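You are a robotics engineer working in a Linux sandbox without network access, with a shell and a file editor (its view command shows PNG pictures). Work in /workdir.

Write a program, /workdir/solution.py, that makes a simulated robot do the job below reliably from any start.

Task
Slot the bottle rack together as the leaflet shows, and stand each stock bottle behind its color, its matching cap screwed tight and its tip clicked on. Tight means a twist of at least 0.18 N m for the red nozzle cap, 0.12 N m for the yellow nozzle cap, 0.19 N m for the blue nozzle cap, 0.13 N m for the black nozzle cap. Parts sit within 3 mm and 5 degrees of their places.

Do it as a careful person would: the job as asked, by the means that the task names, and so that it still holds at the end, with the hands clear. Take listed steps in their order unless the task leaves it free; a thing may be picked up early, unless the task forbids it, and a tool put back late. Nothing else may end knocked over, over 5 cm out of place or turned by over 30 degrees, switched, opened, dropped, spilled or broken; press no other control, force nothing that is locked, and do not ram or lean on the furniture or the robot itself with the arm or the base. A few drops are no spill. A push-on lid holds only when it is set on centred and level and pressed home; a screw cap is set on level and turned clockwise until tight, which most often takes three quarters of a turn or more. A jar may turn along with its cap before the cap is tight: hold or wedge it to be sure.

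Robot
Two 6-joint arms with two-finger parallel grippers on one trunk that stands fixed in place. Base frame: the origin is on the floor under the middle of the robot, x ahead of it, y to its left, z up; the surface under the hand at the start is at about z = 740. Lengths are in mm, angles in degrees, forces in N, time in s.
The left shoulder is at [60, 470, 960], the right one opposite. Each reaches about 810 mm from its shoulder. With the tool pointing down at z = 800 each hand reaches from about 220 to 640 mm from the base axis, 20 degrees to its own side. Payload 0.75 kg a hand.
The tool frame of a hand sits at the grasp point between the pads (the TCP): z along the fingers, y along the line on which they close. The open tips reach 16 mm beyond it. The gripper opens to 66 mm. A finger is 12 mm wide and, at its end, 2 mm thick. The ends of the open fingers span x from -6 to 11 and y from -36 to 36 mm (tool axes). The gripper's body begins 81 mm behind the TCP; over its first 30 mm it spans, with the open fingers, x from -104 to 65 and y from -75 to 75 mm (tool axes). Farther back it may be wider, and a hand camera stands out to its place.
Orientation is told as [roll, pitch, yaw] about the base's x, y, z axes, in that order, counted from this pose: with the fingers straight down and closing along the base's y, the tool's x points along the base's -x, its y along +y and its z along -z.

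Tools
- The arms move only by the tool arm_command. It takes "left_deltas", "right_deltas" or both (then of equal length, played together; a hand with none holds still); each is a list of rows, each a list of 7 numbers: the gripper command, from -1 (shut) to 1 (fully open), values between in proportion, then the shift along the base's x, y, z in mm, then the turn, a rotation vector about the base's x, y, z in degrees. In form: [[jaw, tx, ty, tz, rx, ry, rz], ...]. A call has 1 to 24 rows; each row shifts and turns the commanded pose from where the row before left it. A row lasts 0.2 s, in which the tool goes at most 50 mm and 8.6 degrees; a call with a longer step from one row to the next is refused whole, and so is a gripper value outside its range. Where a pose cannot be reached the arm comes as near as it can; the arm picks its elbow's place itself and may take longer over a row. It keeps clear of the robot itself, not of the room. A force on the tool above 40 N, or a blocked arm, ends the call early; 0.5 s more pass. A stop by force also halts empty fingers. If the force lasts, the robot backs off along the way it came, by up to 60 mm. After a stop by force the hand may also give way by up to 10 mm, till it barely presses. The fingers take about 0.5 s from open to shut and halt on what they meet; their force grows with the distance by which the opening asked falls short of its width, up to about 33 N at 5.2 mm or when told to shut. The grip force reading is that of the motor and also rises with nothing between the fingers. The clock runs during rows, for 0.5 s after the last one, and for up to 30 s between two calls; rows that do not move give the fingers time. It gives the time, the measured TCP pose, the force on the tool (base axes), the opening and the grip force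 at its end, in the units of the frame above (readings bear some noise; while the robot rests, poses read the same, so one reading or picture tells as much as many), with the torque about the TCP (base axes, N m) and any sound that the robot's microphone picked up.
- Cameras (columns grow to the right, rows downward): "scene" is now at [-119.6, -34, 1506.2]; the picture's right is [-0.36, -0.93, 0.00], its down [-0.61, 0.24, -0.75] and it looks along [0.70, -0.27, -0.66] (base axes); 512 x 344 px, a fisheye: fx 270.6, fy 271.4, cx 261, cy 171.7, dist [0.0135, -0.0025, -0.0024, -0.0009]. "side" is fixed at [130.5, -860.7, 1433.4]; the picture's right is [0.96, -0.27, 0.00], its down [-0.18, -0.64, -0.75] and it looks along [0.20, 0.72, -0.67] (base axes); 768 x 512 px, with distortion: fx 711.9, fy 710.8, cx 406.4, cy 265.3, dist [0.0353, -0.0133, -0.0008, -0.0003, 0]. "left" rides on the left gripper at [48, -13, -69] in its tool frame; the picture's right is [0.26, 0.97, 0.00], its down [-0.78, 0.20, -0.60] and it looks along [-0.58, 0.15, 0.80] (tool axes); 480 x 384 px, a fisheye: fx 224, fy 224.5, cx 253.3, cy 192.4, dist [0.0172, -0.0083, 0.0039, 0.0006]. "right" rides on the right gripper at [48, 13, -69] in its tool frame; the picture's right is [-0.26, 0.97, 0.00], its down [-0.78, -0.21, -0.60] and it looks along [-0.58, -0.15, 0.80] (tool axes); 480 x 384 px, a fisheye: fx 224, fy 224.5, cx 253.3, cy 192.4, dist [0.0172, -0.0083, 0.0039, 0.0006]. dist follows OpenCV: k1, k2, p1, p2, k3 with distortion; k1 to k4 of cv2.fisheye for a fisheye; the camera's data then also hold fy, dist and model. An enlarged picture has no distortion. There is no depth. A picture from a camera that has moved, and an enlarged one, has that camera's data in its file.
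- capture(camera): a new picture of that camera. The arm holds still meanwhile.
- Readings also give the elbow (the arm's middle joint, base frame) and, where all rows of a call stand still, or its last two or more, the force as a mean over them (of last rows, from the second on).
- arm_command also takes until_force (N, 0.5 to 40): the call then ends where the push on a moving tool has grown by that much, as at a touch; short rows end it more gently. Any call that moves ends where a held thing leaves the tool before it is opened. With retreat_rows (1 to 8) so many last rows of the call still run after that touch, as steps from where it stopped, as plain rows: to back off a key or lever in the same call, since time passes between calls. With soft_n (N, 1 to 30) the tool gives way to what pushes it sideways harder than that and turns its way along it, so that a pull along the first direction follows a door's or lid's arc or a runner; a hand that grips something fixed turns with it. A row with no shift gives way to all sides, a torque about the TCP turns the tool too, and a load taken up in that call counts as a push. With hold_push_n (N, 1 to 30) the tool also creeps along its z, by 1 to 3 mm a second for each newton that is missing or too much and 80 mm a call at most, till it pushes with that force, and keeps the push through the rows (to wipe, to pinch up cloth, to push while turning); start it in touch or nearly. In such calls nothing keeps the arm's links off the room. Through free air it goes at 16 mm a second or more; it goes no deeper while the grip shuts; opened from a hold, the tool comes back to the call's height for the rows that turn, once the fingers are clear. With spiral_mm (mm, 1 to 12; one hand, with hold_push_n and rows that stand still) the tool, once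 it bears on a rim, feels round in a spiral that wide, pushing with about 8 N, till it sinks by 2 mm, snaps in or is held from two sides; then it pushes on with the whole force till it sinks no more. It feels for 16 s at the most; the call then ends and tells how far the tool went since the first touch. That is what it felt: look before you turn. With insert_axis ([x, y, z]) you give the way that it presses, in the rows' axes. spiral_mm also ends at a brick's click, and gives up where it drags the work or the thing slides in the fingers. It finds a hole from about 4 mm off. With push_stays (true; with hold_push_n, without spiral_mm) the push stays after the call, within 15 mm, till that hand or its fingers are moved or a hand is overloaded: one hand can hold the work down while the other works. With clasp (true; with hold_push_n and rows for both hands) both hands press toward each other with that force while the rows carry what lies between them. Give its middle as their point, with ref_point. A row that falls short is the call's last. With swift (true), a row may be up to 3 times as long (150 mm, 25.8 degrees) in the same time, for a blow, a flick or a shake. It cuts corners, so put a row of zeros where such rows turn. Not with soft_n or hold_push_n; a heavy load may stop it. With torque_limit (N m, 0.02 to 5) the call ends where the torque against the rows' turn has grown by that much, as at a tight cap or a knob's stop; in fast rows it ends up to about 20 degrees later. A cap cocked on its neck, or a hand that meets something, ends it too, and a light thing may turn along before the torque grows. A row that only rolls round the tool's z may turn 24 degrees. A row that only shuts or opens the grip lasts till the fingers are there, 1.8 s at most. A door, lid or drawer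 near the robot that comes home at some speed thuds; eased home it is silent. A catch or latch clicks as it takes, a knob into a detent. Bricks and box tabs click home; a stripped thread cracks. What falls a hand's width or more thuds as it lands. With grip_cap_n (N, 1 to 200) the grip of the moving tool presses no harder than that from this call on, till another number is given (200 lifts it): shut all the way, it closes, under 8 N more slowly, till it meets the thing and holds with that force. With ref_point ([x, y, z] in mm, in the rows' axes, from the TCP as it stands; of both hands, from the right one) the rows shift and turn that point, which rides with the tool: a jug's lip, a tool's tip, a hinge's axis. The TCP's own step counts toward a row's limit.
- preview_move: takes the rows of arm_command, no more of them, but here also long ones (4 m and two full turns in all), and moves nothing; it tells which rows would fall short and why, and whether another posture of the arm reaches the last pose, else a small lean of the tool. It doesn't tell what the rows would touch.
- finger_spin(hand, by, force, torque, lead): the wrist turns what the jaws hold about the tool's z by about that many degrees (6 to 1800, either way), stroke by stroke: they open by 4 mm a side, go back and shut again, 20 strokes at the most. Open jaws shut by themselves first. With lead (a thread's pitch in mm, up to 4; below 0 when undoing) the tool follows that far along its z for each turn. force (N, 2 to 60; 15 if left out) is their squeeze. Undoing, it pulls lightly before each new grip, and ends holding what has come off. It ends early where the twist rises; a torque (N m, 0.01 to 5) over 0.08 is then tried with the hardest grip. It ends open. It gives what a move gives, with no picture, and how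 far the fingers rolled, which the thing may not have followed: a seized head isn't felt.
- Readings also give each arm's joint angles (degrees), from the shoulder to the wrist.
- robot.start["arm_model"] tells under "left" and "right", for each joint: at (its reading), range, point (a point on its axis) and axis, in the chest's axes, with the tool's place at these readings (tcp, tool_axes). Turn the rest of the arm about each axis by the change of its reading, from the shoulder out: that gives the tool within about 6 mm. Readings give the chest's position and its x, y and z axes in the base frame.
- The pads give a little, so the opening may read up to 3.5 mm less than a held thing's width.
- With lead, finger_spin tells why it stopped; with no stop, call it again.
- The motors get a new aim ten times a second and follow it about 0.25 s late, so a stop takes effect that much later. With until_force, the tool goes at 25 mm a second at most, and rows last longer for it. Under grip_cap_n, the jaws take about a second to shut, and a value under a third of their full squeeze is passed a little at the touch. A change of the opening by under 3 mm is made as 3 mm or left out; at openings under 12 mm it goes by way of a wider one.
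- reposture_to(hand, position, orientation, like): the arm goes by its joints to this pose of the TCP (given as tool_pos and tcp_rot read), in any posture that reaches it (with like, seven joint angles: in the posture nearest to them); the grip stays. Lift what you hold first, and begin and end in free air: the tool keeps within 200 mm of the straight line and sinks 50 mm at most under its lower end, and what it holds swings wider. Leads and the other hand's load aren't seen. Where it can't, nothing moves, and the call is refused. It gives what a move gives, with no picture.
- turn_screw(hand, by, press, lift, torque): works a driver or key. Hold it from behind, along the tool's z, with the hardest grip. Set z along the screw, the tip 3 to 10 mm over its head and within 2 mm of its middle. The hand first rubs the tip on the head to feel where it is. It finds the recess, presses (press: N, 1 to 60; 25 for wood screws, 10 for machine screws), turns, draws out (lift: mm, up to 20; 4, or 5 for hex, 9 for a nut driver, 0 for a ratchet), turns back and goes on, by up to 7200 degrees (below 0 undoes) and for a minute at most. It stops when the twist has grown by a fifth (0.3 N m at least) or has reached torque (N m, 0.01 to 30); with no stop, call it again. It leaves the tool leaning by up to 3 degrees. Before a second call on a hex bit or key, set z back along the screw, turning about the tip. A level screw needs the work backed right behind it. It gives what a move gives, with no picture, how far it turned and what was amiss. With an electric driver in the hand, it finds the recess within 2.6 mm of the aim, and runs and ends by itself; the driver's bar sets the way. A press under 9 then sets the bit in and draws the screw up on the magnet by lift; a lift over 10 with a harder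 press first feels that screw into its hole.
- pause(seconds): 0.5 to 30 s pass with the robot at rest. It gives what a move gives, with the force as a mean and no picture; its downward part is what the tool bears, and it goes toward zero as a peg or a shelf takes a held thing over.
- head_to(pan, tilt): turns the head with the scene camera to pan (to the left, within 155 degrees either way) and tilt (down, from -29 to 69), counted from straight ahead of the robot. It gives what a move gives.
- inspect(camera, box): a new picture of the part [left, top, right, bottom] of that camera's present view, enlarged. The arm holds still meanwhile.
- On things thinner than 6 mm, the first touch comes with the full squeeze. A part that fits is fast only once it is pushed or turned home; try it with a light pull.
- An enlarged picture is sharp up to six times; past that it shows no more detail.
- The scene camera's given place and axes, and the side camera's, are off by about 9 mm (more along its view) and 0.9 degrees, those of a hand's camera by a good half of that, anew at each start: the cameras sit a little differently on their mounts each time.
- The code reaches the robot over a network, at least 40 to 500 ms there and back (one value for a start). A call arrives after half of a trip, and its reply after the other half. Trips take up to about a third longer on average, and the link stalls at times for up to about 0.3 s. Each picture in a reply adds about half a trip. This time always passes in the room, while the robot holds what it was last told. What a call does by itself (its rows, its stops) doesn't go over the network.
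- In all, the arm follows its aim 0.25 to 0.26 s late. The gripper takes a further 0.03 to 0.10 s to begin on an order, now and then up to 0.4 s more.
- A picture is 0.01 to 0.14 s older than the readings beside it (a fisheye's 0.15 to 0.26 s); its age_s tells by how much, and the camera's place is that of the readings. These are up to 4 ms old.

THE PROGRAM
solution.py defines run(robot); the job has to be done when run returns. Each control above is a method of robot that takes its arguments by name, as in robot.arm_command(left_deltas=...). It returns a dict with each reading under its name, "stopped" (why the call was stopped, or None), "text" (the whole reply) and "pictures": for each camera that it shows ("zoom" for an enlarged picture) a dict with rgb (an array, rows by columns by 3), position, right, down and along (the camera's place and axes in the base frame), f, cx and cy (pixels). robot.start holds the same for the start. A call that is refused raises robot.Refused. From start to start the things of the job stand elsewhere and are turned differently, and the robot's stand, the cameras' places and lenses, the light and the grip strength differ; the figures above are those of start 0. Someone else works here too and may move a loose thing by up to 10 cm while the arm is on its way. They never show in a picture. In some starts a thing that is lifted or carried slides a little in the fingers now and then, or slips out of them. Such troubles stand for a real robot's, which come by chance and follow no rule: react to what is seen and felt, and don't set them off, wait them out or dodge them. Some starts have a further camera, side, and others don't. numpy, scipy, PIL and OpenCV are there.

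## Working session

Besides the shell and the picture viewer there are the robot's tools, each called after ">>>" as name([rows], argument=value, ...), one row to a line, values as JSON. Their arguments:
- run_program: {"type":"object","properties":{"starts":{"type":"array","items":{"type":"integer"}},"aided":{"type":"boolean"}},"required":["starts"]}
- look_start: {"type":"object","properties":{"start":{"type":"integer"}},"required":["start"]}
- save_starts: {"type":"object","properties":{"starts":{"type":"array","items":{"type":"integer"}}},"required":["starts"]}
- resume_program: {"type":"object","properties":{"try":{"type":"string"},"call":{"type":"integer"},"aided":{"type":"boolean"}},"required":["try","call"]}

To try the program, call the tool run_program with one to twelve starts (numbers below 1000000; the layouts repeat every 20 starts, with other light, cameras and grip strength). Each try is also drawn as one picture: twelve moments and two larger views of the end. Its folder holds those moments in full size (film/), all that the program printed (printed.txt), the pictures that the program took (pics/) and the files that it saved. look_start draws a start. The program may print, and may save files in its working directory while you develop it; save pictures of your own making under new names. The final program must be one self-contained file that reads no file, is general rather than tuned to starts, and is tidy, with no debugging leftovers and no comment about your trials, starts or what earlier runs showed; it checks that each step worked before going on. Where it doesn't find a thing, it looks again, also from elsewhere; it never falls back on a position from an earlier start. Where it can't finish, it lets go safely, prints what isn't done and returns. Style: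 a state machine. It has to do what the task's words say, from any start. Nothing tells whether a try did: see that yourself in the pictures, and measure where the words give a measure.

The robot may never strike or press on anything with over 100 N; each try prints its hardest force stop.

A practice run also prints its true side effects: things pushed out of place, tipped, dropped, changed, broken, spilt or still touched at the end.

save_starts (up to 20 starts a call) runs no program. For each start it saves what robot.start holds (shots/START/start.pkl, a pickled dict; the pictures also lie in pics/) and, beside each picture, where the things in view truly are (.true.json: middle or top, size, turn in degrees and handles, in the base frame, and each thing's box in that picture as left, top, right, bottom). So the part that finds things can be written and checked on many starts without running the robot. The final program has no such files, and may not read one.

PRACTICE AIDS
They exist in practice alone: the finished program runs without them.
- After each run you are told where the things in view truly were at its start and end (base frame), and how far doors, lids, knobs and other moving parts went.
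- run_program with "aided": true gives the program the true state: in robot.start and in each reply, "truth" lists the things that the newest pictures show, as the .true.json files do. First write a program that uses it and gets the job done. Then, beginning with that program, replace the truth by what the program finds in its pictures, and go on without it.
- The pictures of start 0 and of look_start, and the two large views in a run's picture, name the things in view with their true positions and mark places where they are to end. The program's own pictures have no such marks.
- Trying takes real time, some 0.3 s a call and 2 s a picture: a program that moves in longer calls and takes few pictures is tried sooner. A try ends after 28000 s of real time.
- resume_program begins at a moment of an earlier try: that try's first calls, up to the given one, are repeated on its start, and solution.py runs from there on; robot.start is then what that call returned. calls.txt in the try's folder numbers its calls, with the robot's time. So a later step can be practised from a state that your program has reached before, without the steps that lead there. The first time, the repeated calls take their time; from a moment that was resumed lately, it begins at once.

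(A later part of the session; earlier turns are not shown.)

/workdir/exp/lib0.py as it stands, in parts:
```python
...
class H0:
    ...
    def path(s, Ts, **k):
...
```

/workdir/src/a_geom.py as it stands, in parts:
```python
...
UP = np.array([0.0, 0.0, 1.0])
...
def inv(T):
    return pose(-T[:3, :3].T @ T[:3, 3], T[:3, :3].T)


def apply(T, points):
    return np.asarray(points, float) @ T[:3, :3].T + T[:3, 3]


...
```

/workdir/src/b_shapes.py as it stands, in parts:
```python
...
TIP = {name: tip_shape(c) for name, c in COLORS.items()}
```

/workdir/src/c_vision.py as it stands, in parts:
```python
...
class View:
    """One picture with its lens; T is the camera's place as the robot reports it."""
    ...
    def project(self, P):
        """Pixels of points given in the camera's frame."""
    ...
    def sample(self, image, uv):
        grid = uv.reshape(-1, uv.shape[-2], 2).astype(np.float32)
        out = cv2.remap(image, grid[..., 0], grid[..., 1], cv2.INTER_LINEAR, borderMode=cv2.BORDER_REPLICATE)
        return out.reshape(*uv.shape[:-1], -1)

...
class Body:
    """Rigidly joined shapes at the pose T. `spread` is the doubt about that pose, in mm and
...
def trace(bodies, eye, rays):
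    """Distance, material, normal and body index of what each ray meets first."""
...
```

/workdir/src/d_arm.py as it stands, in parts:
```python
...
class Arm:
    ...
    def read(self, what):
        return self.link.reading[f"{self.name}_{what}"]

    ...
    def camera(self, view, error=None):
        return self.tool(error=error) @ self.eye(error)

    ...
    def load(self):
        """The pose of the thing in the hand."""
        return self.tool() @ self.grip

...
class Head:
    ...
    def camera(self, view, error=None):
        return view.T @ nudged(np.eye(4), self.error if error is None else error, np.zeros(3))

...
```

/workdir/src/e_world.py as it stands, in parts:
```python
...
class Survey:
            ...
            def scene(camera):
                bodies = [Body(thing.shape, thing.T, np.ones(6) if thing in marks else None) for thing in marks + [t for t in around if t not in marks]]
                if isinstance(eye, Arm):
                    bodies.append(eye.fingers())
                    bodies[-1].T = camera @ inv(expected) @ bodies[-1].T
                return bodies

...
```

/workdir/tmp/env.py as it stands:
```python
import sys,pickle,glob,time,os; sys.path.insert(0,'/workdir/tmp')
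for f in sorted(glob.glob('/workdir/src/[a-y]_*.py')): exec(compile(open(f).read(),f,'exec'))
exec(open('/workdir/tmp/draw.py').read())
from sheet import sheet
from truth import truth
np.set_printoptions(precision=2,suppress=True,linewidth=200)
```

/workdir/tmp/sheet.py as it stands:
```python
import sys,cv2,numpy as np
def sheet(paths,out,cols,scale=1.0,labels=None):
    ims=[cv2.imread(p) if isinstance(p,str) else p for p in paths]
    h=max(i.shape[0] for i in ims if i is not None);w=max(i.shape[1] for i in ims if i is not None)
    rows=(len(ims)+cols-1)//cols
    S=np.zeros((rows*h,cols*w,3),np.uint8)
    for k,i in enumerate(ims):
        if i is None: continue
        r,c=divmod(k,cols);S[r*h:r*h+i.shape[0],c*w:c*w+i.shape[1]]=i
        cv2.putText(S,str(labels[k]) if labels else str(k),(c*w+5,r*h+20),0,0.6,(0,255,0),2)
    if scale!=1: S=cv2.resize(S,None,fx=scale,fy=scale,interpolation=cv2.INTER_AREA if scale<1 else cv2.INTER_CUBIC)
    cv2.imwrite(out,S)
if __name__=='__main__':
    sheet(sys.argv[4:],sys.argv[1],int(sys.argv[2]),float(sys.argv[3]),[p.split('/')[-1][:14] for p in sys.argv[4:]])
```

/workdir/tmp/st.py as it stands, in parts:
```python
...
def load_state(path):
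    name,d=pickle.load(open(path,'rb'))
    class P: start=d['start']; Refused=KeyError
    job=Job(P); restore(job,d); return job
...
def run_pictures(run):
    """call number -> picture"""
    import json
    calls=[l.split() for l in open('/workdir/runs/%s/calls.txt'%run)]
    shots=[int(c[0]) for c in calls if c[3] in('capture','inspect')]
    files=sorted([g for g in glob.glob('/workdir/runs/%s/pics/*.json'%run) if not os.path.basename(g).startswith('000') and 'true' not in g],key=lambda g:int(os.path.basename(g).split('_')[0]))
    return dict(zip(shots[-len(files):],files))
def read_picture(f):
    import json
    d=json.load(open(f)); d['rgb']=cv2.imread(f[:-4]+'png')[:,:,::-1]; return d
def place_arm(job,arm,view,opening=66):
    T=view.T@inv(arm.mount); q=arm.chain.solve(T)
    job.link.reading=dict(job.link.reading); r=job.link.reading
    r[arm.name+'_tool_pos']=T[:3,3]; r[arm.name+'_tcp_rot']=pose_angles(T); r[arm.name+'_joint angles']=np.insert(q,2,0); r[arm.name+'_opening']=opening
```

```bash
cd /workdir && sed -n 1,200p src/c_vision.py
```

```text
# ---------------------------------------------------------------- pictures

class View:
    """One picture with its lens; T is the camera's place as the robot reports it."""

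    def __init__(self, picture, cast=(0.0, 0.0)):
        self.rgb = np.ascontiguousarray(picture["rgb"])
        self.height, self.width = self.rgb.shape[:2]
        u, _, vt = np.linalg.svd(np.c_[picture["right"], picture["down"], picture["along"]])
        self.T = pose(picture["position"], u @ vt)
        self.focal = vec(picture["f"], picture.get("fy", picture["f"]))
        self.centre = vec(picture["cx"], picture["cy"])
        self.fisheye = picture.get("model") == "fisheye"
        self.dist = np.array(picture["dist"], float) if self.fisheye else None
        smooth = cv2.GaussianBlur(self.rgb.astype(np.float32), (0, 0), 0.6)
        red, green, blue = np.moveaxis(np.log(smooth + 8), 2, 0)
        light = (red + green + blue) / 3
        self.level = float(np.percentile(light[::3, ::3], 90))
        self.features = np.dstack([red - green - cast[0], blue - green - cast[1], light - self.level]).astype(np.float32)
        self.tones = smooth

    def bent(self, theta):
        s = theta * theta
        k = self.dist
        return theta * (1 + s * (k[0] + s * (k[1] + s * (k[2] + s * k[3]))))

    def project(self, P):
        """Pixels of points given in the camera's frame."""
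        if self.fisheye:
            r = np.hypot(P[..., 0], P[..., 1]) + 1e-9
            scale = self.bent(np.minimum(np.arctan2(r, P[..., 2]), 1.5)) / r
        else:
            scale = 1 / np.maximum(P[..., 2], 1e-3)
        return P[..., :2] * scale[..., None] * self.focal + self.centre

    def rays(self, uv):
        xy = (np.asarray(uv, float) - self.centre) / self.focal
        r = np.hypot(xy[..., 0], xy[..., 1]) + 1e-9
        theta = np.arctan(r)
        if self.fisheye:
            theta = r.copy()
            for _ in range(4):
                theta += r - self.bent(theta)
        return np.concatenate([xy * (np.sin(theta) / r)[..., None], np.cos(theta)[..., None]], -1)

    def shows(self, uv, margin=3):
        inside = (uv[..., 0] >= margin) & (uv[..., 0] < self.width - margin)
        inside &= (uv[..., 1] >= margin) & (uv[..., 1] < self.height - margin)
        if self.fisheye and self.width < 500:
            inside &= np.linalg.norm(uv - self.centre, axis=-1) < 228 - margin
        return inside

    def sample(self, image, uv):
        grid = uv.reshape(-1, uv.shape[-2], 2).astype(np.float32)
        out = cv2.remap(image, grid[..., 0], grid[..., 1], cv2.INTER_LINEAR, borderMode=cv2.BORDER_REPLICATE)
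        return out.reshape(*uv.shape[:-1], -1)

    @property
    def odds(self):
        if not hasattr(self, "_odds"):
            self._odds = material_odds(self.features, self.tones > 246)
        return self._odds

    def odds_at(self, uv, material):
        u = np.clip(np.rint(uv[..., 0]).astype(int), 0, self.width - 1)
        v = np.clip(np.rint(uv[..., 1]).astype(int), 0, self.height - 1)
        return self.odds[v, u, material]


# Mean and spread of each material in log(red/green), log(blue/green) and log brightness.
PALETTE = np.array([
    [0.20, -0.33, -0.30, 0.09, 0.13, 0.40],
    [0.30, -0.18, -1.10, 0.13, 0.10, 0.40],
    [1.15, 0.00, -0.95, 0.35, 0.18, 0.50],
    [0.20, -1.40, -0.70, 0.15, 0.50, 0.50],
    [-0.55, 0.70, -0.80, 0.25, 0.30, 0.50],
    [0.00, 0.00, -1.35, 0.075, 0.085, 0.55],
    [0.01, -0.02, -0.15, 0.04, 0.06, 0.35],
    [-0.08, 0.07, -0.35, 0.04, 0.05, 0.30]], np.float32)


def material_odds(features, burnt):
    """For each pixel, the chance of each material; a burnt-out channel gives only a bound."""
    out = np.empty(features.shape[:2] + (len(PALETTE),), np.float32)
    glare = np.nonzero(burnt.any(-1))
    red, green, blue = burnt[glare].T
    may_be_higher, may_be_lower = np.c_[red, blue, red & False], np.c_[green, green, red | True]
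    for k, row in enumerate(PALETTE):
        miss = (features - row[:3]) / row[3:]
        out[..., k] = (1 + (miss ** 2).sum(-1) / 6) ** -4.5 / row[3:].prod()
        miss = miss[glare]
        miss = np.where(np.where(miss < 0, may_be_higher, may_be_lower), 0.3 * miss, miss)
        out[..., k][glare] = (1 + (miss ** 2).sum(-1) / 6) ** -4.5 * (1.0 if k in (PINE, WHITE) else 0.1)
    return out / out.sum(-1, keepdims=True)


def colour_cast(picture):
    """The camera's tint, taken from the bright, nearly grey pixels."""
    view = View(picture)
    a, b, light = view.features[view.tones.max(-1) < 250].T
    bright = light > np.percentile(light, 80)
    tint = vec(0.03, -0.05)
    for reach in (0.2, 0.12, 0.06):
        grey = bright & (np.hypot(a - tint[0], b - tint[1]) < reach)
        if grey.sum() > 50:
            tint = vec(np.median(a[grey]), np.median(b[grey]))
    return tint


# ---------------------------------------------------------------- fitting models to pictures

class Body:
    """Rigidly joined shapes at the pose T. `spread` is the doubt about that pose, in mm and
    degrees along the base axes, or None for a body that only hides others."""

    def __init__(self, parts, T, spread=None, rides=False):
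        self.parts = parts if isinstance(parts, list) else [(parts, np.eye(4))]
        self.T, self.rides = T.copy(), rides
        self.spread = None if spread is None else np.array(spread, float)
        self.seen, self.agreement, self.doubt = 0, 0.0, None


def trace(bodies, eye, rays):
    """Distance, material, normal and body index of what each ray meets first."""
    depth, material = np.full(len(rays), np.inf), np.full(len(rays), OPEN)
    normal, owner = np.zeros((len(rays), 3)), np.full(len(rays), -1)
    for index, body in enumerate(bodies):
        for shape, place in body.parts:
            T = body.T @ place
            to_middle = apply(T, shape.middle) - eye
            gap = to_middle @ to_middle - shape.radius ** 2
            near = np.flatnonzero(rays @ to_middle > math.sqrt(gap)) if gap > 0 else np.arange(len(rays))
            if len(near):
                t, m, n = shape.cast(apply(inv(T), eye), rays[near] @ T[:3, :3])
                first = t < depth[near]
                hit = near[first]
                depth[hit], material[hit], normal[hit], owner[hit] = t[first], m[first], n[first] @ T[:3, :3].T, index
    return depth, material, normal, owner


def visible_edges(view, camera, bodies, index, spacing=4.0, most=700):
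    """Points of a body's edges that the view shows, with the materials on their two sides."""
    body, eye, to_camera = bodies[index], camera[:3, 3], inv(camera)
    points, tangents = [], []
    for shape, place in body.parts:
        T = body.T @ place
        p, t = shape.outline(apply(inv(T), eye))
        points.append(apply(T, p))
        tangents.append(t @ T[:3, :3].T)
    P, tangent = np.vstack(points), np.vstack(tangents)
    local = apply(to_camera, P)
    uv = view.project(local)
    along = view.project(apply(to_camera, P + tangent)) - uv
    length = np.linalg.norm(along, axis=1) + 1e-9
    share = np.minimum(length / spacing, 1) * view.shows(uv) * (local[:, 2] > 5)
    share *= min(1, 2 * most / max(share.sum(), 1))
    keep = np.flatnonzero(np.diff(np.floor(np.r_[0, np.cumsum(share)])) > 0)
    P, uv = P[keep], uv[keep]
    across = np.c_[-along[keep, 1], along[keep, 0]] / length[keep, None]
    distance = np.linalg.norm(P - eye, axis=1)
    reach = np.maximum(1.3, 0.75 * view.focal[0] / distance)[:, None]
    rays = view.rays(np.vstack([uv - reach * across, uv + reach * across])) @ camera[:3, :3].T
    depth, material, normal, owner = (a.reshape(2, len(P), *a.shape[1:]) for a in trace(bodies, eye, rays))
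    facing = np.abs((normal * rays.reshape(2, len(P), 3)).sum(-1))
    rim = (facing < 0.35) & (owner[::-1] != index)
    on_body = (owner == index) & (np.abs(depth - distance) < np.where(rim, 25, 12))
    clear = (depth > distance - 1.5) | (on_body & (rim | (depth > distance - 6)))
    painted = (owner == index).all(0) & (facing < 0.3).any(0)
    crease = ((material[0] != material[1]) & ~painted) | ((normal[0] * normal[1]).sum(-1) < 0.6)
    ends = rays.reshape(2, len(P), 3) * np.minimum(depth, 1e4)[..., None]
    crease |= (np.abs(((ends[0] - ends[1]) * normal).sum(-1)) > 1.5).any(0)
    glancing = (material == SHEEN) | ((material == WALNUT) & (facing < 0.22))
    material[glancing] = SHEEN
    material[(material == BLACK) & (normal[..., 2] > 0.98)] = MOTLEY
    good = (on_body & ~glancing).any(0) & clear.all(0) & crease
    low, high = np.sort(material[:, good], axis=0)
    faint = (low >= WHITE) & ((high != MOTLEY) | (low != WHITE))
    return {"local": apply(inv(body.T), P[good]), "across": across[good], "material": material[:, good],
            "rise": normal[1, good, 2] - normal[0, good, 2], "say": np.where(faint, 0.15, 1.0)}


def edge_evidence(view, uv, edges, reach):
    """How much each offset along the normals looks like the expected edge."""
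    across, (left, right) = edges["across"], edges["material"]
    offsets = np.arange(-reach - 3, reach + 3.5)
    line = uv[:, None] + offsets[:, None] * across[:, None]
    sideways = across[:, None, ::-1] * (1, -1)
    tones = sum(view.sample(view.tones, line + k * sideways) for k in (-1, 0, 1)) / 3
    change = (tones[:, 4:-2] - tones[:, 2:-4]) / ((tones[:, 5:-1] + tones[:, 1:-5]) / 2 + 12)
    light = change.mean(-1)
    strength = np.sqrt(light ** 2 + 2.0 * ((change - light[..., None]) ** 2).sum(-1))
    steep = np.linalg.norm(tones[:, 4:-2] - tones[:, 2:-4], axis=-1)

    def fits(own, other):
        chance = view.odds_at(line, np.minimum(np.where(own == OPEN, other, own), TABLE)[:, None])
        anything = np.where(own == OPEN, other, own) >= SHEEN
        return np.where(anything[:, None], 0.7, np.where((own == OPEN)[:, None], 1 - chance, chance))
```

```bash
cd /workdir && cat > tmp/pegs.py <<'EOF'
exec(open('/workdir/tmp/st.py').read())
import re
def cases():
    for log in sorted(glob.glob('/workdir/runs/0[34]*_*/log.txt')+glob.glob('/workdir/runs/02[4-9]_*/log.txt')):
        run=log.split('/')[-2]; L=open(log).read().split('\n')
        for i,l in enumerate(L):
            m=re.match(r'\[(\d+) \d+\] STATE TAKE click the (\w+ tip)',l)
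            if m and ' look '+m[2] in L[i-1] and os.path.exists(f'/workdir/runs/{run}/state_{int(m[1]):04d}.pkl'):
                looks=[int(x[1:].split()[0]) for x in L[i+1:i+5] if ' look '+m[2] in x][:2]
                yield run,int(m[1]),m[2],looks
data=[]
for run,sc,name,looks in cases():
    try: job=load_state(f'/workdir/runs/{run}/state_{sc:04d}.pkl'); pics=run_pictures(run)
    except Exception as e: print(run,e); continue
    th=[t for t in job.scene.things if t.name==name][0]
    if not th.known or th.stands or sc not in pics: continue
    an='right' if pics[sc].endswith('right.json') else 'left'
    arm=getattr(job.hands,an)
    v=View(read_picture(pics[sc]),arm.cast)
    more=[]
    for lc in looks:
        if lc in pics and pics[lc].endswith(an+'.json'):
            w=View(read_picture(pics[lc]),arm.cast); more.append((pics[lc],arm.camera(w)))
    data.append((run,sc,name,pics[sc],arm.cast,arm.camera(v),arm.tool(),th.T,more))
pickle.dump(data,open('/workdir/tmp/pegs.pkl','wb')); print(len(data))
EOF
export OMP_NUM_THREADS=1 OPENBLAS_NUM_THREADS=1; time python3 tmp/pegs.py
cat > tmp/pegs2.py <<'EOF'
exec(open('/workdir/tmp/st.py').read())
sys.path.insert(0,'/workdir/tmp')
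from sheet import sheet
data=pickle.load(open('/workdir/tmp/pegs.pkl','rb'))
def rect(view,camera,T,z,R=36,px=0.4):
    g=np.arange(-R,R,px); mid=apply(T,TIP['red'].middle)
    ax=T[:3,2]*(1,1,0); ax/=np.linalg.norm(ax); ay=np.cross(UP,ax)
    P=np.r_[mid[:2],z]+g[None,:,None]*ax-g[:,None,None]*ay
    uv=view.project(apply(inv(camera),P.reshape(-1,3))).reshape(len(g),len(g),2)
    return cv2.remap(view.rgb,uv[...,0].astype(np.float32),uv[...,1].astype(np.float32),cv2.INTER_CUBIC)
if __name__=='__main__':
    ims=[];lab=[]
    for k,(run,sc,name,f,cast,cam,tool,T,more) in enumerate(data):
        v=View(read_picture(f),cast)
        ims.append(rect(v,cam,T,T[2,3]-6.2+5)[:,:,::-1].copy()); lab.append(f'{k} L{int(run.split("start")[1])%20}')
    sheet(ims[:88],'/workdir/tmp/s.jpg',11,1.0,lab[:88])
EOF
python3 tmp/pegs2.py
```

```text
54
real	0m6.200s
user	0m5.313s
sys	0m0.634s
```

View /workdir/tmp/s.jpg

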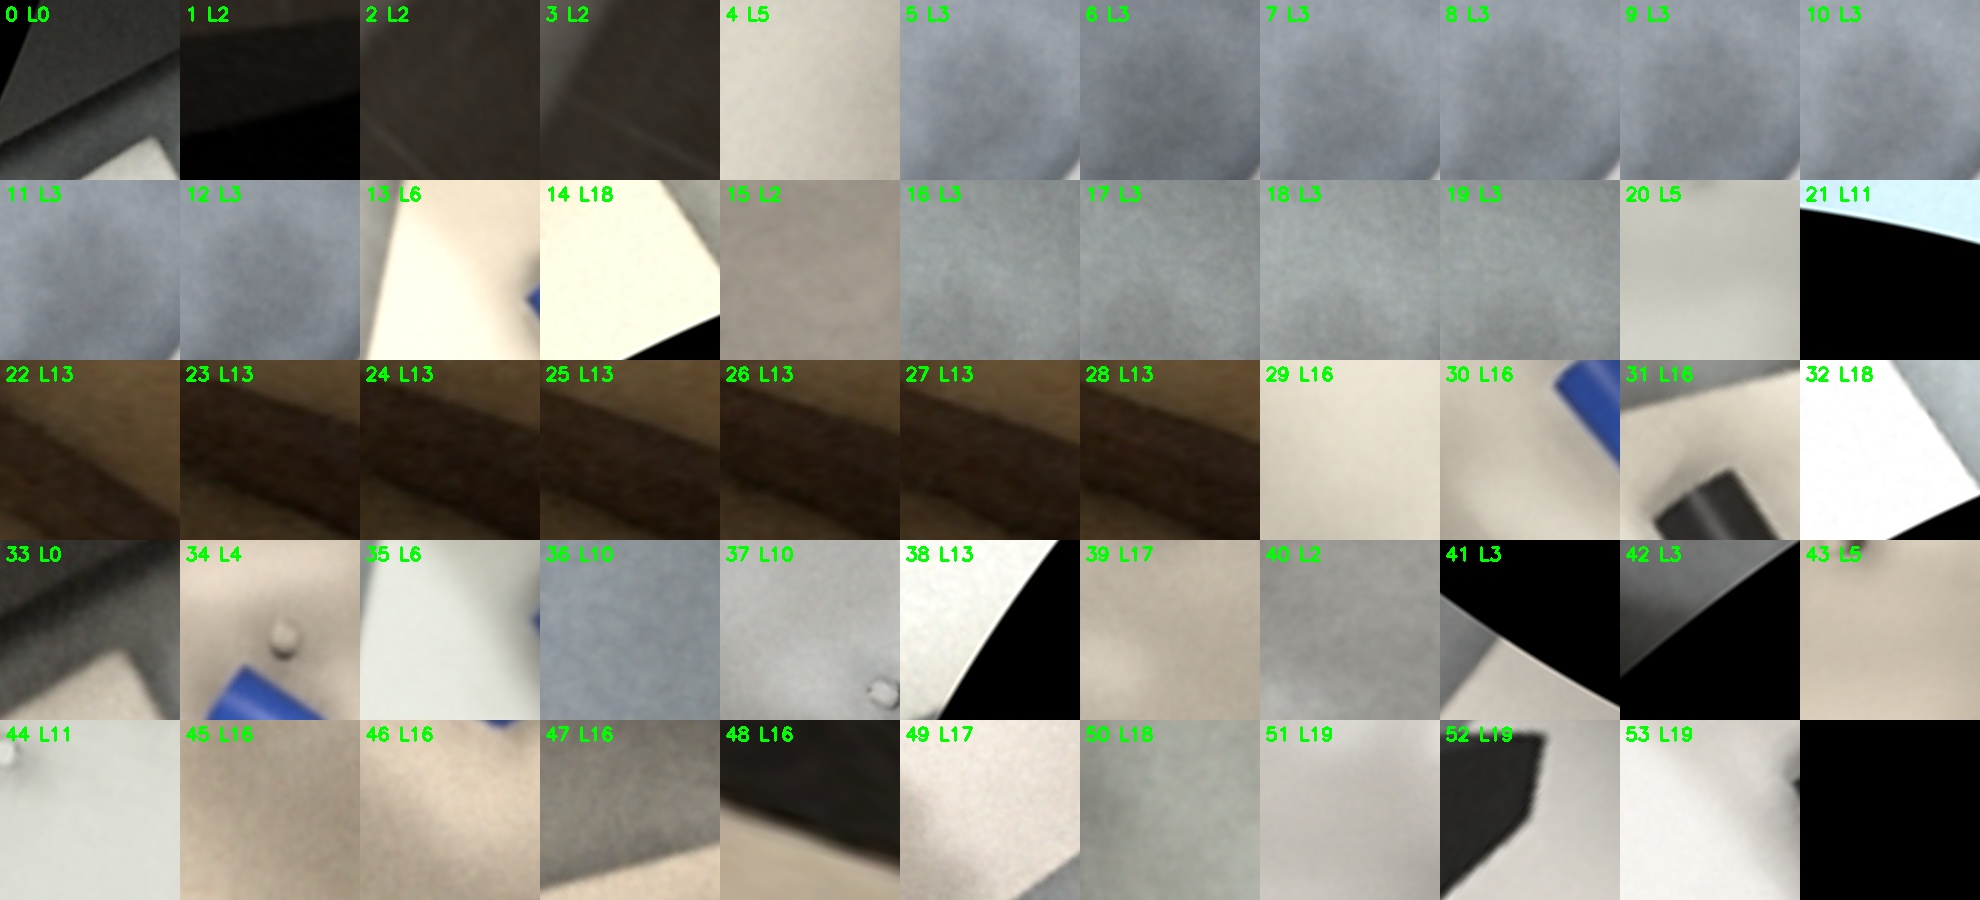

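```bash
cd /workdir && cat src/d_arm.py
```

```text
# ---------------------------------------------------------------- arms

FULL_OPENING = 66.0
ROW_MM, ROW_DEG, ROLL_DEG, ROWS = 49.0, 8.5, 20.0, 24
GIVE = vec(0.0, 0.19, 0.23, 0.0, 0.9, 0.0)
# What the readings may be off by: six joint offsets, shift and tilt of the shoulder, the camera's seat.
ARM_DOUBT = vec(0.8, 0.7, 0.6, 2.5, 1.5, 2.5, 3, 3, 4, 0.5, 0.5, 4, 4, 4.5, 0.4, 0.4, 0.4)


def jaw_for(opening):
    return float(np.clip(2 * opening / FULL_OPENING - 1, -1, 1))


class Trouble(Exception):
    """A step did not work out; the state machine decides what to do next."""


class Lost(Trouble):
    """A thing is not where it was thought to be."""

    def __init__(self, thing, how="is not where it was"):
        super().__init__(f"the {thing.name} {how}")
        self.thing = thing


class Awkward(Trouble):
    """The thing in the hand has to be put down and taken anew."""


class Link:
    """The robot's controls, with the newest readings and the sounds heard."""

    def __init__(self, robot):
        self.robot, self.reading, self.sounds = robot, robot.start, []

    def call(self, control, **arguments):
        try:
            reply = getattr(self.robot, control)(**arguments)
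        except self.robot.Refused as refusal:
            raise Trouble(f"{control} was refused: {refusal}")
        if "left_tool_pos" in reply:
            self.reading = reply
        self.sounds.append(str(reply.get("heard") or ""))
        heard(self, control, reply)  # dev
        return reply

    def heard(self, *words):
        return any(word in sound for sound in self.sounds for word in words)


class Arm:
    """One arm. Poses are true ones: the readings corrected by `error`, which the cameras calibrate."""

    def __init__(self, link, name):
        start = link.robot.start
        self.link, self.name = link, name
        self.chain = Chain(start["arm_model"][name], vec(*start["chest position"]))
        self.mount = inv(read_pose(start, name)) @ View(start["pictures"][name]).T
        self.cast = colour_cast(start["pictures"][name])
        self.error, self.doubt = np.zeros(len(ARM_DOUBT)), ARM_DOUBT
        self.jaw, self.width = 1.0, 0.0
        self.held = self.source = self.grip = self.first_grip = None
        self.drift, self.way = np.zeros(6), np.zeros(6)
        self.aim, self.goal = self.lead(self.q), self.q

    @property
    def q(self):
        joints = read_joints(self.link.reading, self.name)
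        exact = self.chain.solve(read_pose(self.link.reading, self.name), joints)
        return exact if exact is not None and np.abs(exact - joints).max() < 2 else joints

    def read(self, what):
        return self.link.reading[f"{self.name}_{what}"]

    def footing(self, error):
        return nudged(np.eye(4), np.r_[error[6:11], 0], self.chain.shoulder)

    def tool(self, q=None, error=None):
        error = self.error if error is None else error
        return self.footing(error) @ self.chain.forward((self.q if q is None else q) + error[:6])

    def eye(self, error=None):
        """The camera in the tool's frame."""
        return nudged(self.mount, (self.error if error is None else error)[11:], self.mount[:3, 3])

    def camera(self, view, error=None):
        return self.tool(error=error) @ self.eye(error)

    def solve(self, T, near=None):
        q = self.chain.solve(inv(self.footing(self.error)) @ T, near)
        return None if q is None else q - self.error[:6]

    def lead(self, q, way=0.0):
        """The aim that brings the soft joints, moving that way, to the angles q against their sag and friction."""
        elbow, wrist, _ = self.chain.frames(q)
        reach, fore = (np.linalg.norm((wrist - joint)[:2]) / 1000 for joint in (self.chain.shoulder, elbow))
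        return q + self.drift + vec(0, -2.45 * reach, -2.27 * fore, 0, 0, 0) + way * vec(0.2, 1.56 * reach, 0.41, 0.08, 0.1, 0.27)

    def strain(self, q, slack=0.0):
        """A cost that grows toward the joints' limits, a stretched elbow and a straight wrist."""
        if q is None:
            return math.inf
        bend = q[2] - self.chain.crook
        if min(bend - 16, 160 - q[2], 66 - q[1], 135 - abs(q[3]), abs(q[4]) - 14, q[4] + 100, 120 - q[4], 165 - abs(q[5])) < -slack:
            return math.inf
        return (0.5 * (max(0, 42 - bend) + max(0, q[2] - 140) + max(0, 35 - abs(q[4])) + max(0, q[4] - 108))
                + 0.08 * abs(q[3]) + 0.02 * abs(q[5]))

    def rows(self, aims):
        rows = []
        for first, last in zip([self.aim] + aims, aims):
            only_rolls = np.abs(last - first)[:5].max() < 1e-6
            n = int(np.abs(last - first).max() / (ROLL_DEG if only_rolls else ROW_DEG)) + 1
            while True:
                poses = [self.chain.forward(first + (last - first) * k / n) for k in range(n + 1)]
                steps = np.array([deviation(b, a) for a, b in zip(poses, poses[1:])])
                if only_rolls or (np.linalg.norm(steps.reshape(-1, 2, 3), axis=2) < (ROW_MM, ROW_DEG)).all():
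                    break
                n += 1
            rows += [[float(self.jaw), *step] for step in steps.tolist()]
        return rows

    def send(self, aims, **options):
        """Plays the joint aims."""
        rows = self.rows(aims)
        calls = math.ceil(len(rows) / ROWS)
        for k in range(calls):
            part = rows[k * len(rows) // calls:(k + 1) * len(rows) // calls]
            stopped = self.link.call("arm_command", **{self.name + "_deltas": part}, **options)["stopped"]
            if stopped:
                self.aim, self.goal, self.way = self.q, self.q, np.zeros(6)
                raise Trouble(f"the {self.name} arm was stopped: {stopped}")
        self.aim = aims[-1]

    def follow(self, path, touching=False, **options):
        """Goes through the joint angles of the path, leading each joint by its sag and friction."""
        aims, aim, last, way = [], self.aim, self.goal if touching else self.q, self.way
        for q in path:
            moves = np.abs(q - last) > 0.03
            way = np.where(moves, np.sign(q - last), way)
            aim = np.where(moves, self.lead(q, way), aim)
            last = np.where(moves, q, last)
            aims.append(aim)
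        before = self.q
        old = self.aim  # dev
        self.send(aims, **options)
        moved(self, before, old, aims, path, way, touching)  # dev
        self.way, self.goal = way, last
        if not touching:
            driven = np.abs(last - before) > 0.03
            self.drift = self.drift + 0.25 * driven * np.clip(last - self.q, -1, 1)

    def line(self, start, end, near, pace=40.0):
        """Joint angles along a straight line, in steps of at most `pace`; None where the arm can't."""
        swing = rotvec(end[:3, :3] @ start[:3, :3].T)
        ahead = [unit(T[:3, 1] * (1, 1, 0) + 1e-9) for T in (start, end)]
        short = wrap(heading(ahead[1]) - heading(ahead[0])) if np.linalg.norm(swing) > 30 else 0.0
        for about_z in (short, short - math.copysign(360, short)):
            tilt = rotvec(rot_z(-about_z) @ end[:3, :3] @ start[:3, :3].T)
            shift = end[:3, 3] - start[:3, 3]
            n = int(max(np.linalg.norm(shift) / pace, (abs(about_z) + np.linalg.norm(tilt)) / 8.0)) + 1
            path, q = [], near
            for share in np.arange(1, n + 1) / n:
                T = pose(start[:3, 3] + shift * share, rot_z(about_z * share) @ turn(tilt * share) @ start[:3, :3])
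                before, q = q, self.solve(T, q)
                if q is None or np.abs(q - before).max() > 40 or abs(q[5]) > 173:
                    break
                path.append(q)
            else:
                return path
        return None

    def route(self, poses, pace=40.0, near=None):
        near = self.q if near is None else near
        path, start = [], self.tool(near)
        for end in poses:
            leg = self.line(start, end, near, pace)
            if leg is None:
                return None
            path, start, near = path + leg, end, leg[-1]
        return path

    def move(self, *poses, pace=40.0, touching=False, **options):
        """Straight lines through the poses; in touch with something, from the last goal on."""
        path = self.route(poses, pace, self.goal if touching else None)
        if path is None:
            raise Trouble(f"the {self.name} arm can't get to {poses[-1][:3, 3].round()}")
        self.follow(path + path[-1:], touching, **options)

    def bearing(self, q, force):
        """The aim with which the tool, held up at q, bears straight down with that force."""
        torque = np.degrees(self.chain.jacobian(q)[2]) * -force / 1000
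        way = np.where(np.abs(GIVE * torque) > 0.1, np.sign(torque), self.way)
        return self.lead(q, way) + GIVE * torque

    def relax(self):
        """Stops pressing on whatever the tool touches."""
        self.send([self.lead(self.q)] * 2)
        self.goal, self.way = self.q, np.zeros(6)

    def settle(self, T, within=0.5, point=(0, 0, 0), tries=6):
        """Corrects until `point` of the tool is that near its place, seen from above. Returns the miss."""
        lags = 0
        for attempt in range(tries + 1):
            now = self.tool()
            miss = apply(T, point) - apply(now, point)
            lags = lags + 1 if miss[2] < -3 else 0
            if lags == 4:
                raise Trouble(f"the {self.name} hand is held up by something")
            twist = rotvec(T[:3, :3] @ now[:3, :3].T)
            if attempt == tries or (np.hypot(*miss[:2]) < within and abs(miss[2]) < 1 + 2 * within
                                    and np.abs(twist).max() < 0.3 + within):
                return miss
            J = self.chain.jacobian(self.q)
            J[:3] += np.radians(np.cross(J[3:].T, now[:3, :3] @ vec(*point))).T
            weight = vec(1, 1, 0.3, 0.6, 0.6, 1.0)
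            stiff = vec(1.5, 2.0, 1.5, 0.3, 0.3, 0.3) * (np.linalg.norm(miss) < 2.5)
            A = np.vstack([J * weight[:, None], np.diag(stiff)])
            step = np.linalg.lstsq(A, np.r_[np.r_[miss, twist] * weight, np.zeros(6)], rcond=None)[0]
            self.follow([self.q + step])

    def set_opening(self, opening, **options):
        self.jaw = jaw_for(opening)
        self.send([self.aim], **options)

    def repost(self, T, like=None):
        """Goes to T by the joints, which also tells exactly where the arm aims."""
        self.drift = np.zeros(6)
        aim = self.lead(self.solve(T, like))
        target = self.chain.forward(aim)
        self.link.call("reposture_to", hand=self.name, position=target[:3, 3].tolist(),
                       orientation=pose_angles(target).tolist(), like=np.insert(aim, 2, 0.0).tolist())
        self.aim, self.goal, self.way = aim, self.q, np.zeros(6)

    @property
    def grips(self):
        """Whether the shut fingers are as far apart as what they should hold is wide."""
        return -4 < self.read("opening") - self.width < 2

    @property
    def load(self):
        """The pose of the thing in the hand."""
        return self.tool() @ self.grip

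    def suppose_slid(self, way):
        """Takes the thing in the hand to sit that much further along its own x."""
        self.grip, self.first_grip = (grip @ pose((way, 0, 0)) for grip in (self.grip, self.first_grip))

    def picture(self):
        return View(self.link.call("capture", camera=self.name)["pictures"][self.name], self.cast)

    def fingers(self):
        return Body(fingers_shape(round(max(self.read("opening"), 0.5)), 1.0), self.tool(), rides=True)


class Head:
    """The scene camera."""

    def __init__(self, link):
        self.link, self.cast = link, colour_cast(link.robot.start["pictures"]["scene"])
        self.error, self.doubt = np.zeros(6), vec(6, 6, 10, 0.7, 0.7, 0.7)

    def camera(self, view, error=None):
        return view.T @ nudged(np.eye(4), self.error if error is None else error, np.zeros(3))

    def panorama(self, low, high, tilt=52.0, focal=850.0, tile=(170, 114)):
        """Enlarged pictures of the table between two corners, joined into one view."""
        self.link.call("head_to", pan=5.0, tilt=tilt)
        whole = View(self.link.call("capture", camera="scene")["pictures"]["scene"])
        corners = np.array([(x, y, z) for x in np.linspace(low[0], high[0], 5) for y in np.linspace(low[1], high[1], 5)
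                            for z in (TABLE_TOP, TABLE_TOP + 120)])
        local = apply(inv(whole.T), corners)
        uv = np.clip(whole.project(local), 0, (whole.width, whole.height))
        flat = local[:, :2] / local[:, 2:] * focal
        origin, size = flat.min(0), np.ptp(flat, axis=0).astype(int)
        rays = np.dstack([*np.meshgrid(*[(origin[k] + np.arange(size[k])) / focal for k in (0, 1)]), np.ones(size[::-1])])
        rgb, depth = np.zeros((*size[::-1], 3), np.uint8), np.zeros(size[::-1], np.float32)
        counts = np.ceil(np.ptp(uv, axis=0) / (0.9 * np.array(tile))).astype(int)
        for cell in np.ndindex(*counts):
            middle = uv.min(0) + np.ptp(uv, axis=0) * (np.array(cell) + 0.5) / counts
            corner = np.clip(middle - np.array(tile) / 2, 0, vec(whole.width, whole.height) - tile).astype(int)
            part = self.link.call("inspect", camera="scene", box=[*corner.tolist(), *(corner + tile).tolist()])
            part = View(part["pictures"]["zoom"])
            at = part.project(rays @ (whole.T[:3, :3].T @ part.T[:3, :3])).astype(np.float32)
            inside = np.minimum(at, (part.width - 1, part.height - 1) - at).min(-1)
            tones, usual = cv2.remap(part.rgb, at[..., 0], at[..., 1], cv2.INTER_CUBIC), whole.sample(whole.tones, whole.project(rays[::4, ::4]))
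            fair = (inside[::4, ::4] > 0) & (np.maximum(usual.max(-1), tones[::4, ::4].max(-1)) < 240) & (usual.min(-1) > 40)
            gain = np.median(usual[fair].sum(-1) / (tones[::4, ::4][fair].sum(-1) + 1)) if fair.sum() > 100 else 1.0
            rgb[inside > depth] = np.minimum(tones[inside > depth] * gain, 255)
            depth = np.maximum(depth, inside)
        right, down, along = whole.T[:3, :3].T
        return View({"rgb": rgb, "position": whole.T[:3, 3], "right": right, "down": down, "along": along,
                     "f": focal, "cx": -origin[0], "cy": -origin[1]}, self.cast)
```

```bash
cd /workdir && python3 - <<'EOF'
import re
s=open('tmp/pegs.py').read()
s=s.replace("    more=[]\n","    more=[]; place_arm(job,arm,v); cam,tool=arm.camera(v),arm.tool()\n")
s=s.replace("more.append((pics[lc],arm.camera(w)))","place_arm(job,arm,w); more.append((pics[lc],arm.camera(w)))")
s=s.replace("arm.cast,arm.camera(v),arm.tool(),th.T","arm.cast,cam,tool,th.T")
open('tmp/pegs.py','w').write(s)
EOF
export OMP_NUM_THREADS=1 OPENBLAS_NUM_THREADS=1; python3 tmp/pegs.py && python3 tmp/pegs2.py
```

```text
54
```

View /workdir/tmp/s.jpg

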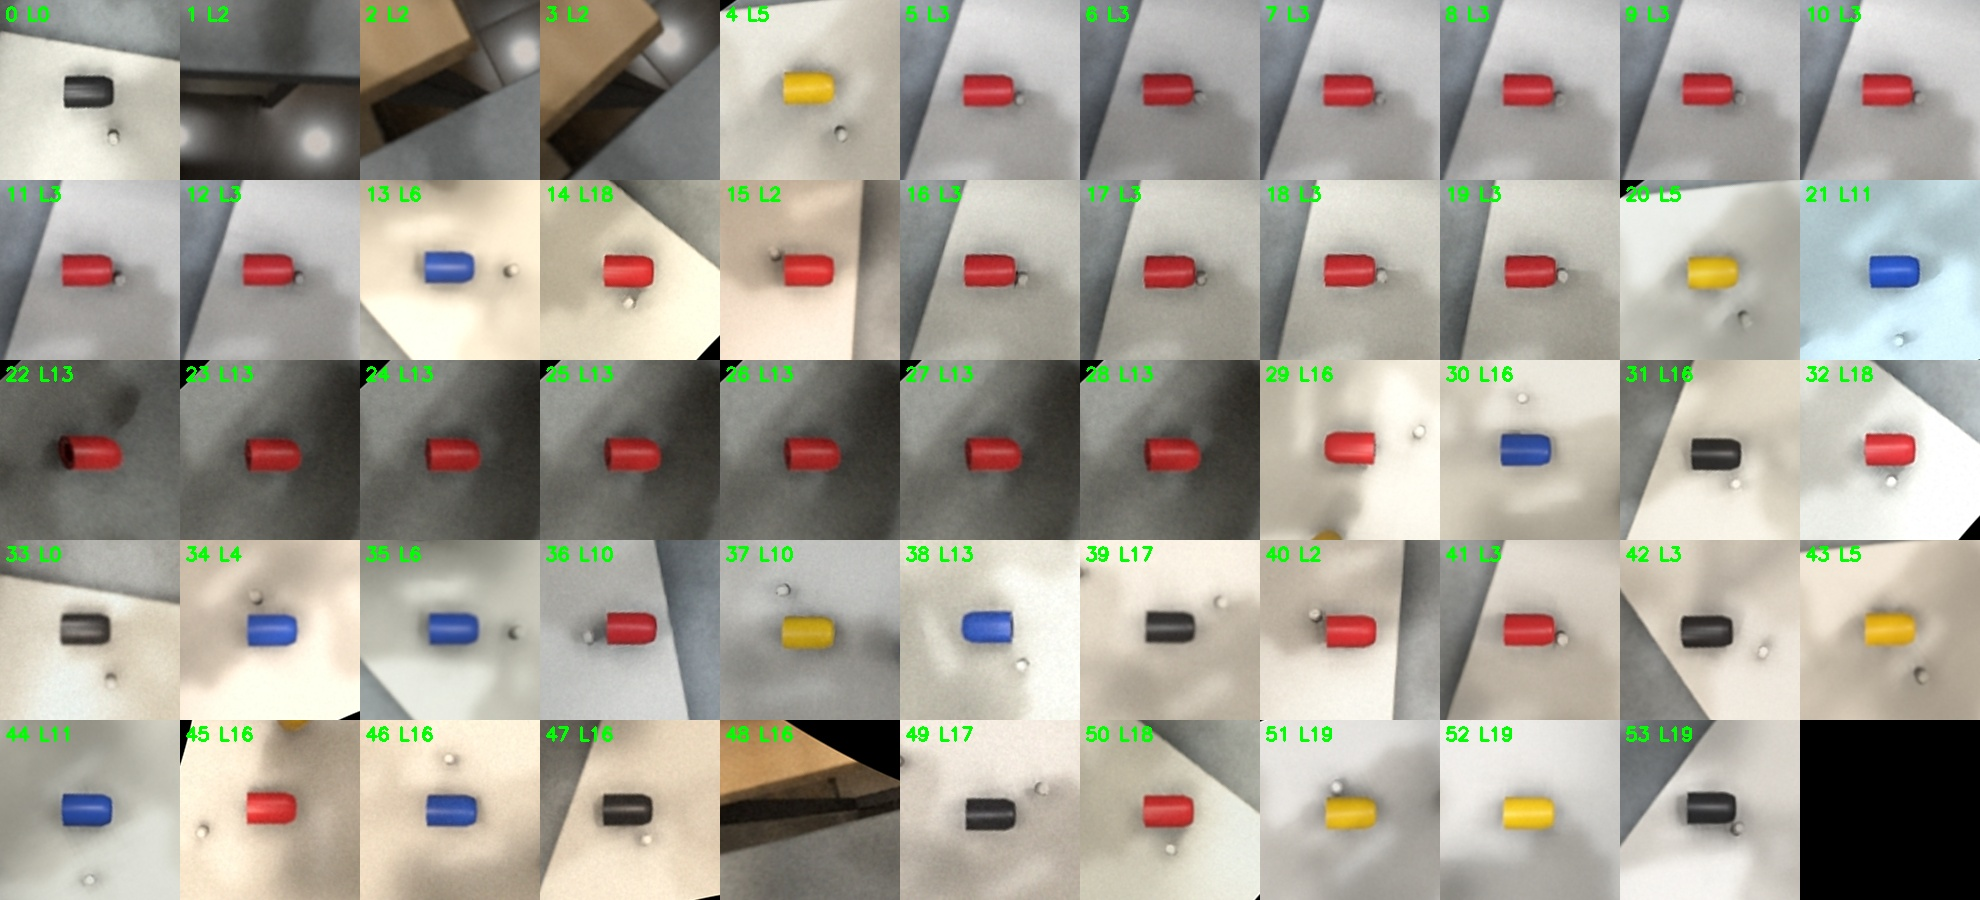

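```bash
cd /workdir && grep -n "def hand_beads" -A32 src/b_shapes.py; grep -n "def fingers_shape" -A22 src/b_shapes.py; grep -n "FINGER_\w* *[,=]" src/b_shapes.py | head; grep -n "class Turned" -A62 src/b_shapes.py; grep -n "^TIP\|^CAP\|^BOTTLE" -A2 src/b_shapes.py
```

```text
178:def hand_beads(opening):
179-    """Balls (x, y, z, radius) that fill the fingers, the gripper's body and the camera, in the tool's frame."""
180-    beads = []
181-    for back in (1, 6, 11, 17, 24, 32, 41, 51, 62):
182-        r = 0.6 + 0.15 * back
183-        across = np.linspace(-1 - 0.343 * back + r, 8.9 + 0.216 * back - r, 3)
184-        beads += [(x, side * (opening / 2 + 0.09 * back + r), FINGER_END - back, r) for x in across for side in (-1, 1)]
185-    knuckles = ((8, -34), (22, -48), (0, -52), (-14, -54), (16, -68), (-14, -70))
186-    beads += [(x, side * (opening / 2 + 16), z, 12) for x, z in knuckles for side in (-1, 1)]
187-    beads += [(x, y, -88, 13) for x in (-14, 14) for y in np.linspace(-64, 64, 8)]
188-    beads += [(x, y, z, 16) for x, z in ((-52, -122), (-74, -118), (-95, -114)) for y in (-10, 10)]
189-    beads += [(x, 0, z, 14) for x, z in ((-35, -97), (-60, -97), (-90, -95))]
190-    beads += [(54, y, -77, 13) for y in (-15, 0, 15)]
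191-    return np.array(beads + [(0, 0, z, 40) for z in (-120, -160, -200)], float)
192-
193-
194-FINGER_END, FINGER_MIDDLE = 16.0, 4.0
195-PITCH, SLOT, HALF_SPAN = 57.0, 6.8, 28.5
196-FLOOR_TOP, GROOVE_FLOOR, RACK_TOP = 12.0, 9.0, 62.0
197-STATIONS = [PITCH * k for k in range(-2, 3)]
198-CELLS = {name: PITCH * (k - 1.5) for k, name in enumerate(COLORS)}
199-DIVIDER_HEIGHT, RAIL_HEIGHT, BOTTLE_HEIGHT, CAP_HEIGHT, TIP_HEIGHT = 53.0, 50.0, 106.0, 33.5, 18.7
200-
201-
202-def rack_base_shape():
203-    floor = notched_plate(132, (-48, 48), (0, FLOOR_TOP), top=[(x, SLOT, FLOOR_TOP - GROOVE_FLOOR) for x in STATIONS])
204-    wall = notched_plate(132, (HALF_SPAN - 3, HALF_SPAN + 3), (FLOOR_TOP, RACK_TOP), top=[(x, SLOT, 25.7) for x in STATIONS])
205-    blocks = [((-132, -48, 0), (132, 48, FLOOR_TOP)), ((-132, HALF_SPAN - 3, 0), (132, HALF_SPAN + 3, RACK_TOP))]
206-    return Faceted(PINE, floor[0] + wall[0], floor[1] + wall[1], blocks)
207-
208-
209-def divider_shape():
210-    pieces, edges = notched_plate(44, (-3, 3), (0, DIVIDER_HEIGHT), [(-HALF_SPAN, SLOT, 28)], [(HALF_SPAN, SLOT, 28.3)])
156:def fingers_shape(opening, margin=0.0):
157-    """Both fingers in the tool's frame, fattened outward by `margin`."""
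158-    pieces, edges = [], []
159-    for side in (-1, 1):
160-        def section(back):
161-            inner = opening / 2 - 0.2 + 0.09 * back
162-            outer = inner + 1.15 + 0.303 * back
163-            near, far = 8.93 + 0.216 * back, -1.0 - 0.343 * back
164-            return [(x, side * y, FINGER_END - back) for x, y in ((near, inner), (far, inner), (far, outer), (near, outer))]
165-
166-        end = section(0)
167-        knuckle = [(x, side * (opening / 2 + y), z) for y in (4.5, 27)
168-                   for x, z in ((18, -27), (30, -41), (33.5, -48), (30, -56), (24, -80), (-24, -80), (-24, -45))]
169-        for corners in (end + section(66), knuckle):
170-            pieces.append([(*p[:3], p[3] + (margin if p[1] * side > -0.9 else 0)) for p in hull_planes(corners)])
171-        edges += [(end[0], end[1]), (end[3], section(30)[3]), (end[1], section(52)[1])]
172-    shape = Faceted(BLACK, pieces, edges, step=1.0)
173-    shape.middle, shape.radius = vec(0, 0, -30), 200.0
174-    return shape
175-
176-
177-@functools.lru_cache(maxsize=64)
178-def hand_beads(opening):
194:FINGER_END, FINGER_MIDDLE = 16.0, 4.0
90:class Turned:
91-    """A body of revolution about z. Each profile row is radius, height, the material up to
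92-    the next row, and whether the circle there shows as an edge. `drums` (radius, top) enclose it."""
93-
94-    def __init__(self, material, profile, drums, step=1.0):
95-        self.material, self.drums, self.step = material, np.array(drums, float), step
96-        table = np.array(profile, float)
97-        self.r0, self.z0, self.r1, self.z1 = table[:-1, 0], table[:-1, 1], table[1:, 0], table[1:, 1]
98-        self.materials = table[:-1, 2].astype(int)
99-        self.middle = vec(0, 0, (table[:, 1].min() + table[:, 1].max()) / 2)
100-        self.radius = np.hypot(table[:, 0], table[:, 1] - self.middle[2]).max() + 2
101-        points, tangents, faces, drawn = [], [], [], []
102-        for k, (r, z, _, shows) in enumerate(profile[1:-1], 1):
103-            a = np.arange(0, 2 * math.pi, step / r)
104-            outward = np.c_[np.cos(a), np.sin(a), np.zeros(len(a))]
105-            points.append(r * outward + z * UP)
106-            tangents.append(np.cross(UP, outward) * step)
107-            faces.append([(self.z1[j] - self.z0[j]) * outward - (self.r1[j] - self.r0[j]) * UP for j in (k - 1, k)])
108-            drawn += [bool(shows)] * len(a)
109-        self.points, self.tangents, self.faces, self.drawn = np.vstack(points), np.vstack(tangents), np.hstack(faces), np.array(drawn)
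110-
111-    def outline(self, eye):
112-        use = self.drawn | ((self.faces * (eye - self.points)).sum(-1).prod(0) < 0)
113-        points, tangents = [self.points[use]], [self.tangents[use]]
114-        bearing, distance = math.atan2(eye[1], eye[0]), math.hypot(eye[0], eye[1]) + 1e-9
115-        for r0, z0, r1, z1 in zip(self.r0, self.z0, self.r1, self.z1):
116-            if z1 - z0 < 0.5:
117-                continue
118-            grazing = (r0 + (r1 - r0) * (eye[2] - z0) / (z1 - z0)) / distance
119-            if abs(grazing) < 1:
120-                n = max(1, int(math.hypot(r1 - r0, z1 - z0) / self.step))
121-                for a in (bearing - math.acos(grazing), bearing + math.acos(grazing)):
122-                    low, high = vec(r0 * math.cos(a), r0 * math.sin(a), z0), vec(r1 * math.cos(a), r1 * math.sin(a), z1)
123-                    points.append(low + np.outer((np.arange(n) + 0.5) / n, high - low))
124-                    tangents.append(np.tile((high - low) / n, (n, 1)))
125-        return np.vstack(points), np.vstack(tangents)
126-
127-    def cast(self, eye, rays):
128-        dr, dz = self.r1 - self.r0, self.z1 - self.z0
129-        dz = np.where(np.abs(dz) < 0.01, 0.01, dz)
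130-        k = dr / dz
131-        base, rate = self.r0 + k * (eye[2] - self.z0), rays[:, 2:] * k
132-        a = (rays[:, :2] ** 2).sum(1)[:, None] - rate ** 2
133-        b = (rays[:, :2] @ eye[:2])[:, None] - rate * base
134-        square = b * b - a * (eye[:2] @ eye[:2] - base ** 2)
135-        root = np.sqrt(np.maximum(square, 0))
136-        t = np.stack([-b - root, -b + root]) / np.where(np.abs(a) < 1e-12, 1e-12, a)
137-        share = (eye[2] + t * rays[:, 2:] - self.z0) / dz
138-        t = np.where((square > 0) & (share >= 0) & (share <= 1) & (t > 0), t, np.inf).min(0)
139-        part = t.argmin(1)
140-        t = t[np.arange(len(rays)), part]
141-        outward = eye[:2] + rays[:, :2] * np.where(np.isfinite(t), t, 0)[:, None]
142-        outward /= np.linalg.norm(outward, axis=1, keepdims=True) + 1e-9
143-        normal = np.c_[outward * dz[part, None], -dr[part]] / np.hypot(dr, dz)[part, None]
144-        return t, self.materials[part], normal
145-
146-    def gap(self, points):
147-        height = np.maximum(points[:, 2] - self.drums[:, 1:], -points[:, 2])
148-        return box_gap(np.dstack([np.hypot(points[:, 0], points[:, 1]) - self.drums[:, :1], height]))
149-
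150-
151-def hull_planes(points):
152-    return [(*row[:3], -row[3]) for row in np.unique(ConvexHull(points).equations.round(5), axis=0)]
243:BOTTLE = {name: bottle_shape(c) for name, c in COLORS.items()}
244:CAP = {name: cap_shape(c) for name, c in COLORS.items()}
245:TIP = {name: tip_shape(c) for name, c in COLORS.items()}
```

```bash
cd /workdir && cat > tmp/pegs3.py <<'EOF'
exec(open('/workdir/tmp/st.py').read())
sys.path.insert(0,'/workdir/tmp')
from sheet import sheet
data=pickle.load(open('/workdir/tmp/pegs.pkl','rb'))
def find_peg(view,camera,T,shape,floor,R=30,px=0.4,top=7):
    mid=apply(T,shape.middle); g=np.arange(-R,R,px)
    P=np.dstack([*np.meshgrid(mid[0]+g,mid[1]+g),np.full((len(g),len(g)),floor+top)])
    light=view.sample(view.features[...,2],view.project(apply(inv(camera),P)))[...,0]
    rays=(P-camera[:3,3]).reshape(-1,3); rays/=np.linalg.norm(rays,axis=1)[:,None]
    hidden=(trace([Body(shape,T)],camera[:3,3],rays)[3]>=0).reshape(light.shape)
    free=cv2.erode(np.uint8(~hidden),cv2.getStructuringElement(cv2.MORPH_ELLIPSE,(9,9)))
    gy,gx=np.gradient(light)
    gx,gy=(np.clip(a-cv2.GaussianBlur(a*free,(0,0),5)/(cv2.GaussianBlur(np.float32(free),(0,0),5)+1e-3),-0.03,0.03)*free for a in (gx,gy))
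    xx,xy,yy=(cv2.GaussianBlur(a,(0,0),4) for a in (gx*gx,gx*gy,gy*gy))
    w=cv2.GaussianBlur(np.float32(free),(0,0),4)+0.1
    least=np.sqrt(np.maximum((xx+yy)/2-np.hypot((xx-yy)/2,xy),0)/w)*~hidden
    k=np.unravel_index(least.argmax(),least.shape)
    return P[k],least[k],np.median(least),k,P,least
if __name__=='__main__':
    ims=[];lab=[];out=[]
    for k,(run,sc,name,f,cast,cam,tool,T,more) in enumerate(data):
        if k in(1,2,3,48,6,7,8,9,10,11,24,25,26,27): continue
        v=View(read_picture(f),cast)
        p,s,m,ij,P,least=find_peg(v,cam,T,TIP['red'],T[2,3]-6.2)
        im=v.sample(v.rgb,v.project(apply(inv(cam),P)))[:,:,::-1].copy(); im=cv2.resize(im,None,fx=1.6,fy=1.6,interpolation=cv2.INTER_CUBIC)
        cv2.circle(im,(int(ij[1]*1.6),int(ij[0]*1.6)),16,(0,0,255),1)
        l2=least.copy(); cv2.circle(l2,(int(ij[1]),int(ij[0])),18,0,-1)
        ims.append(im); lab.append(f'{k} {s*1000:.1f} {l2.max()*1000:.1f} {m*1000:.1f}')
    sheet(ims,'/workdir/tmp/s.jpg',8,1.0,lab)
EOF
export OMP_NUM_THREADS=1 OPENBLAS_NUM_THREADS=1; python3 tmp/pegs3.py
```

```text
(no output)
```

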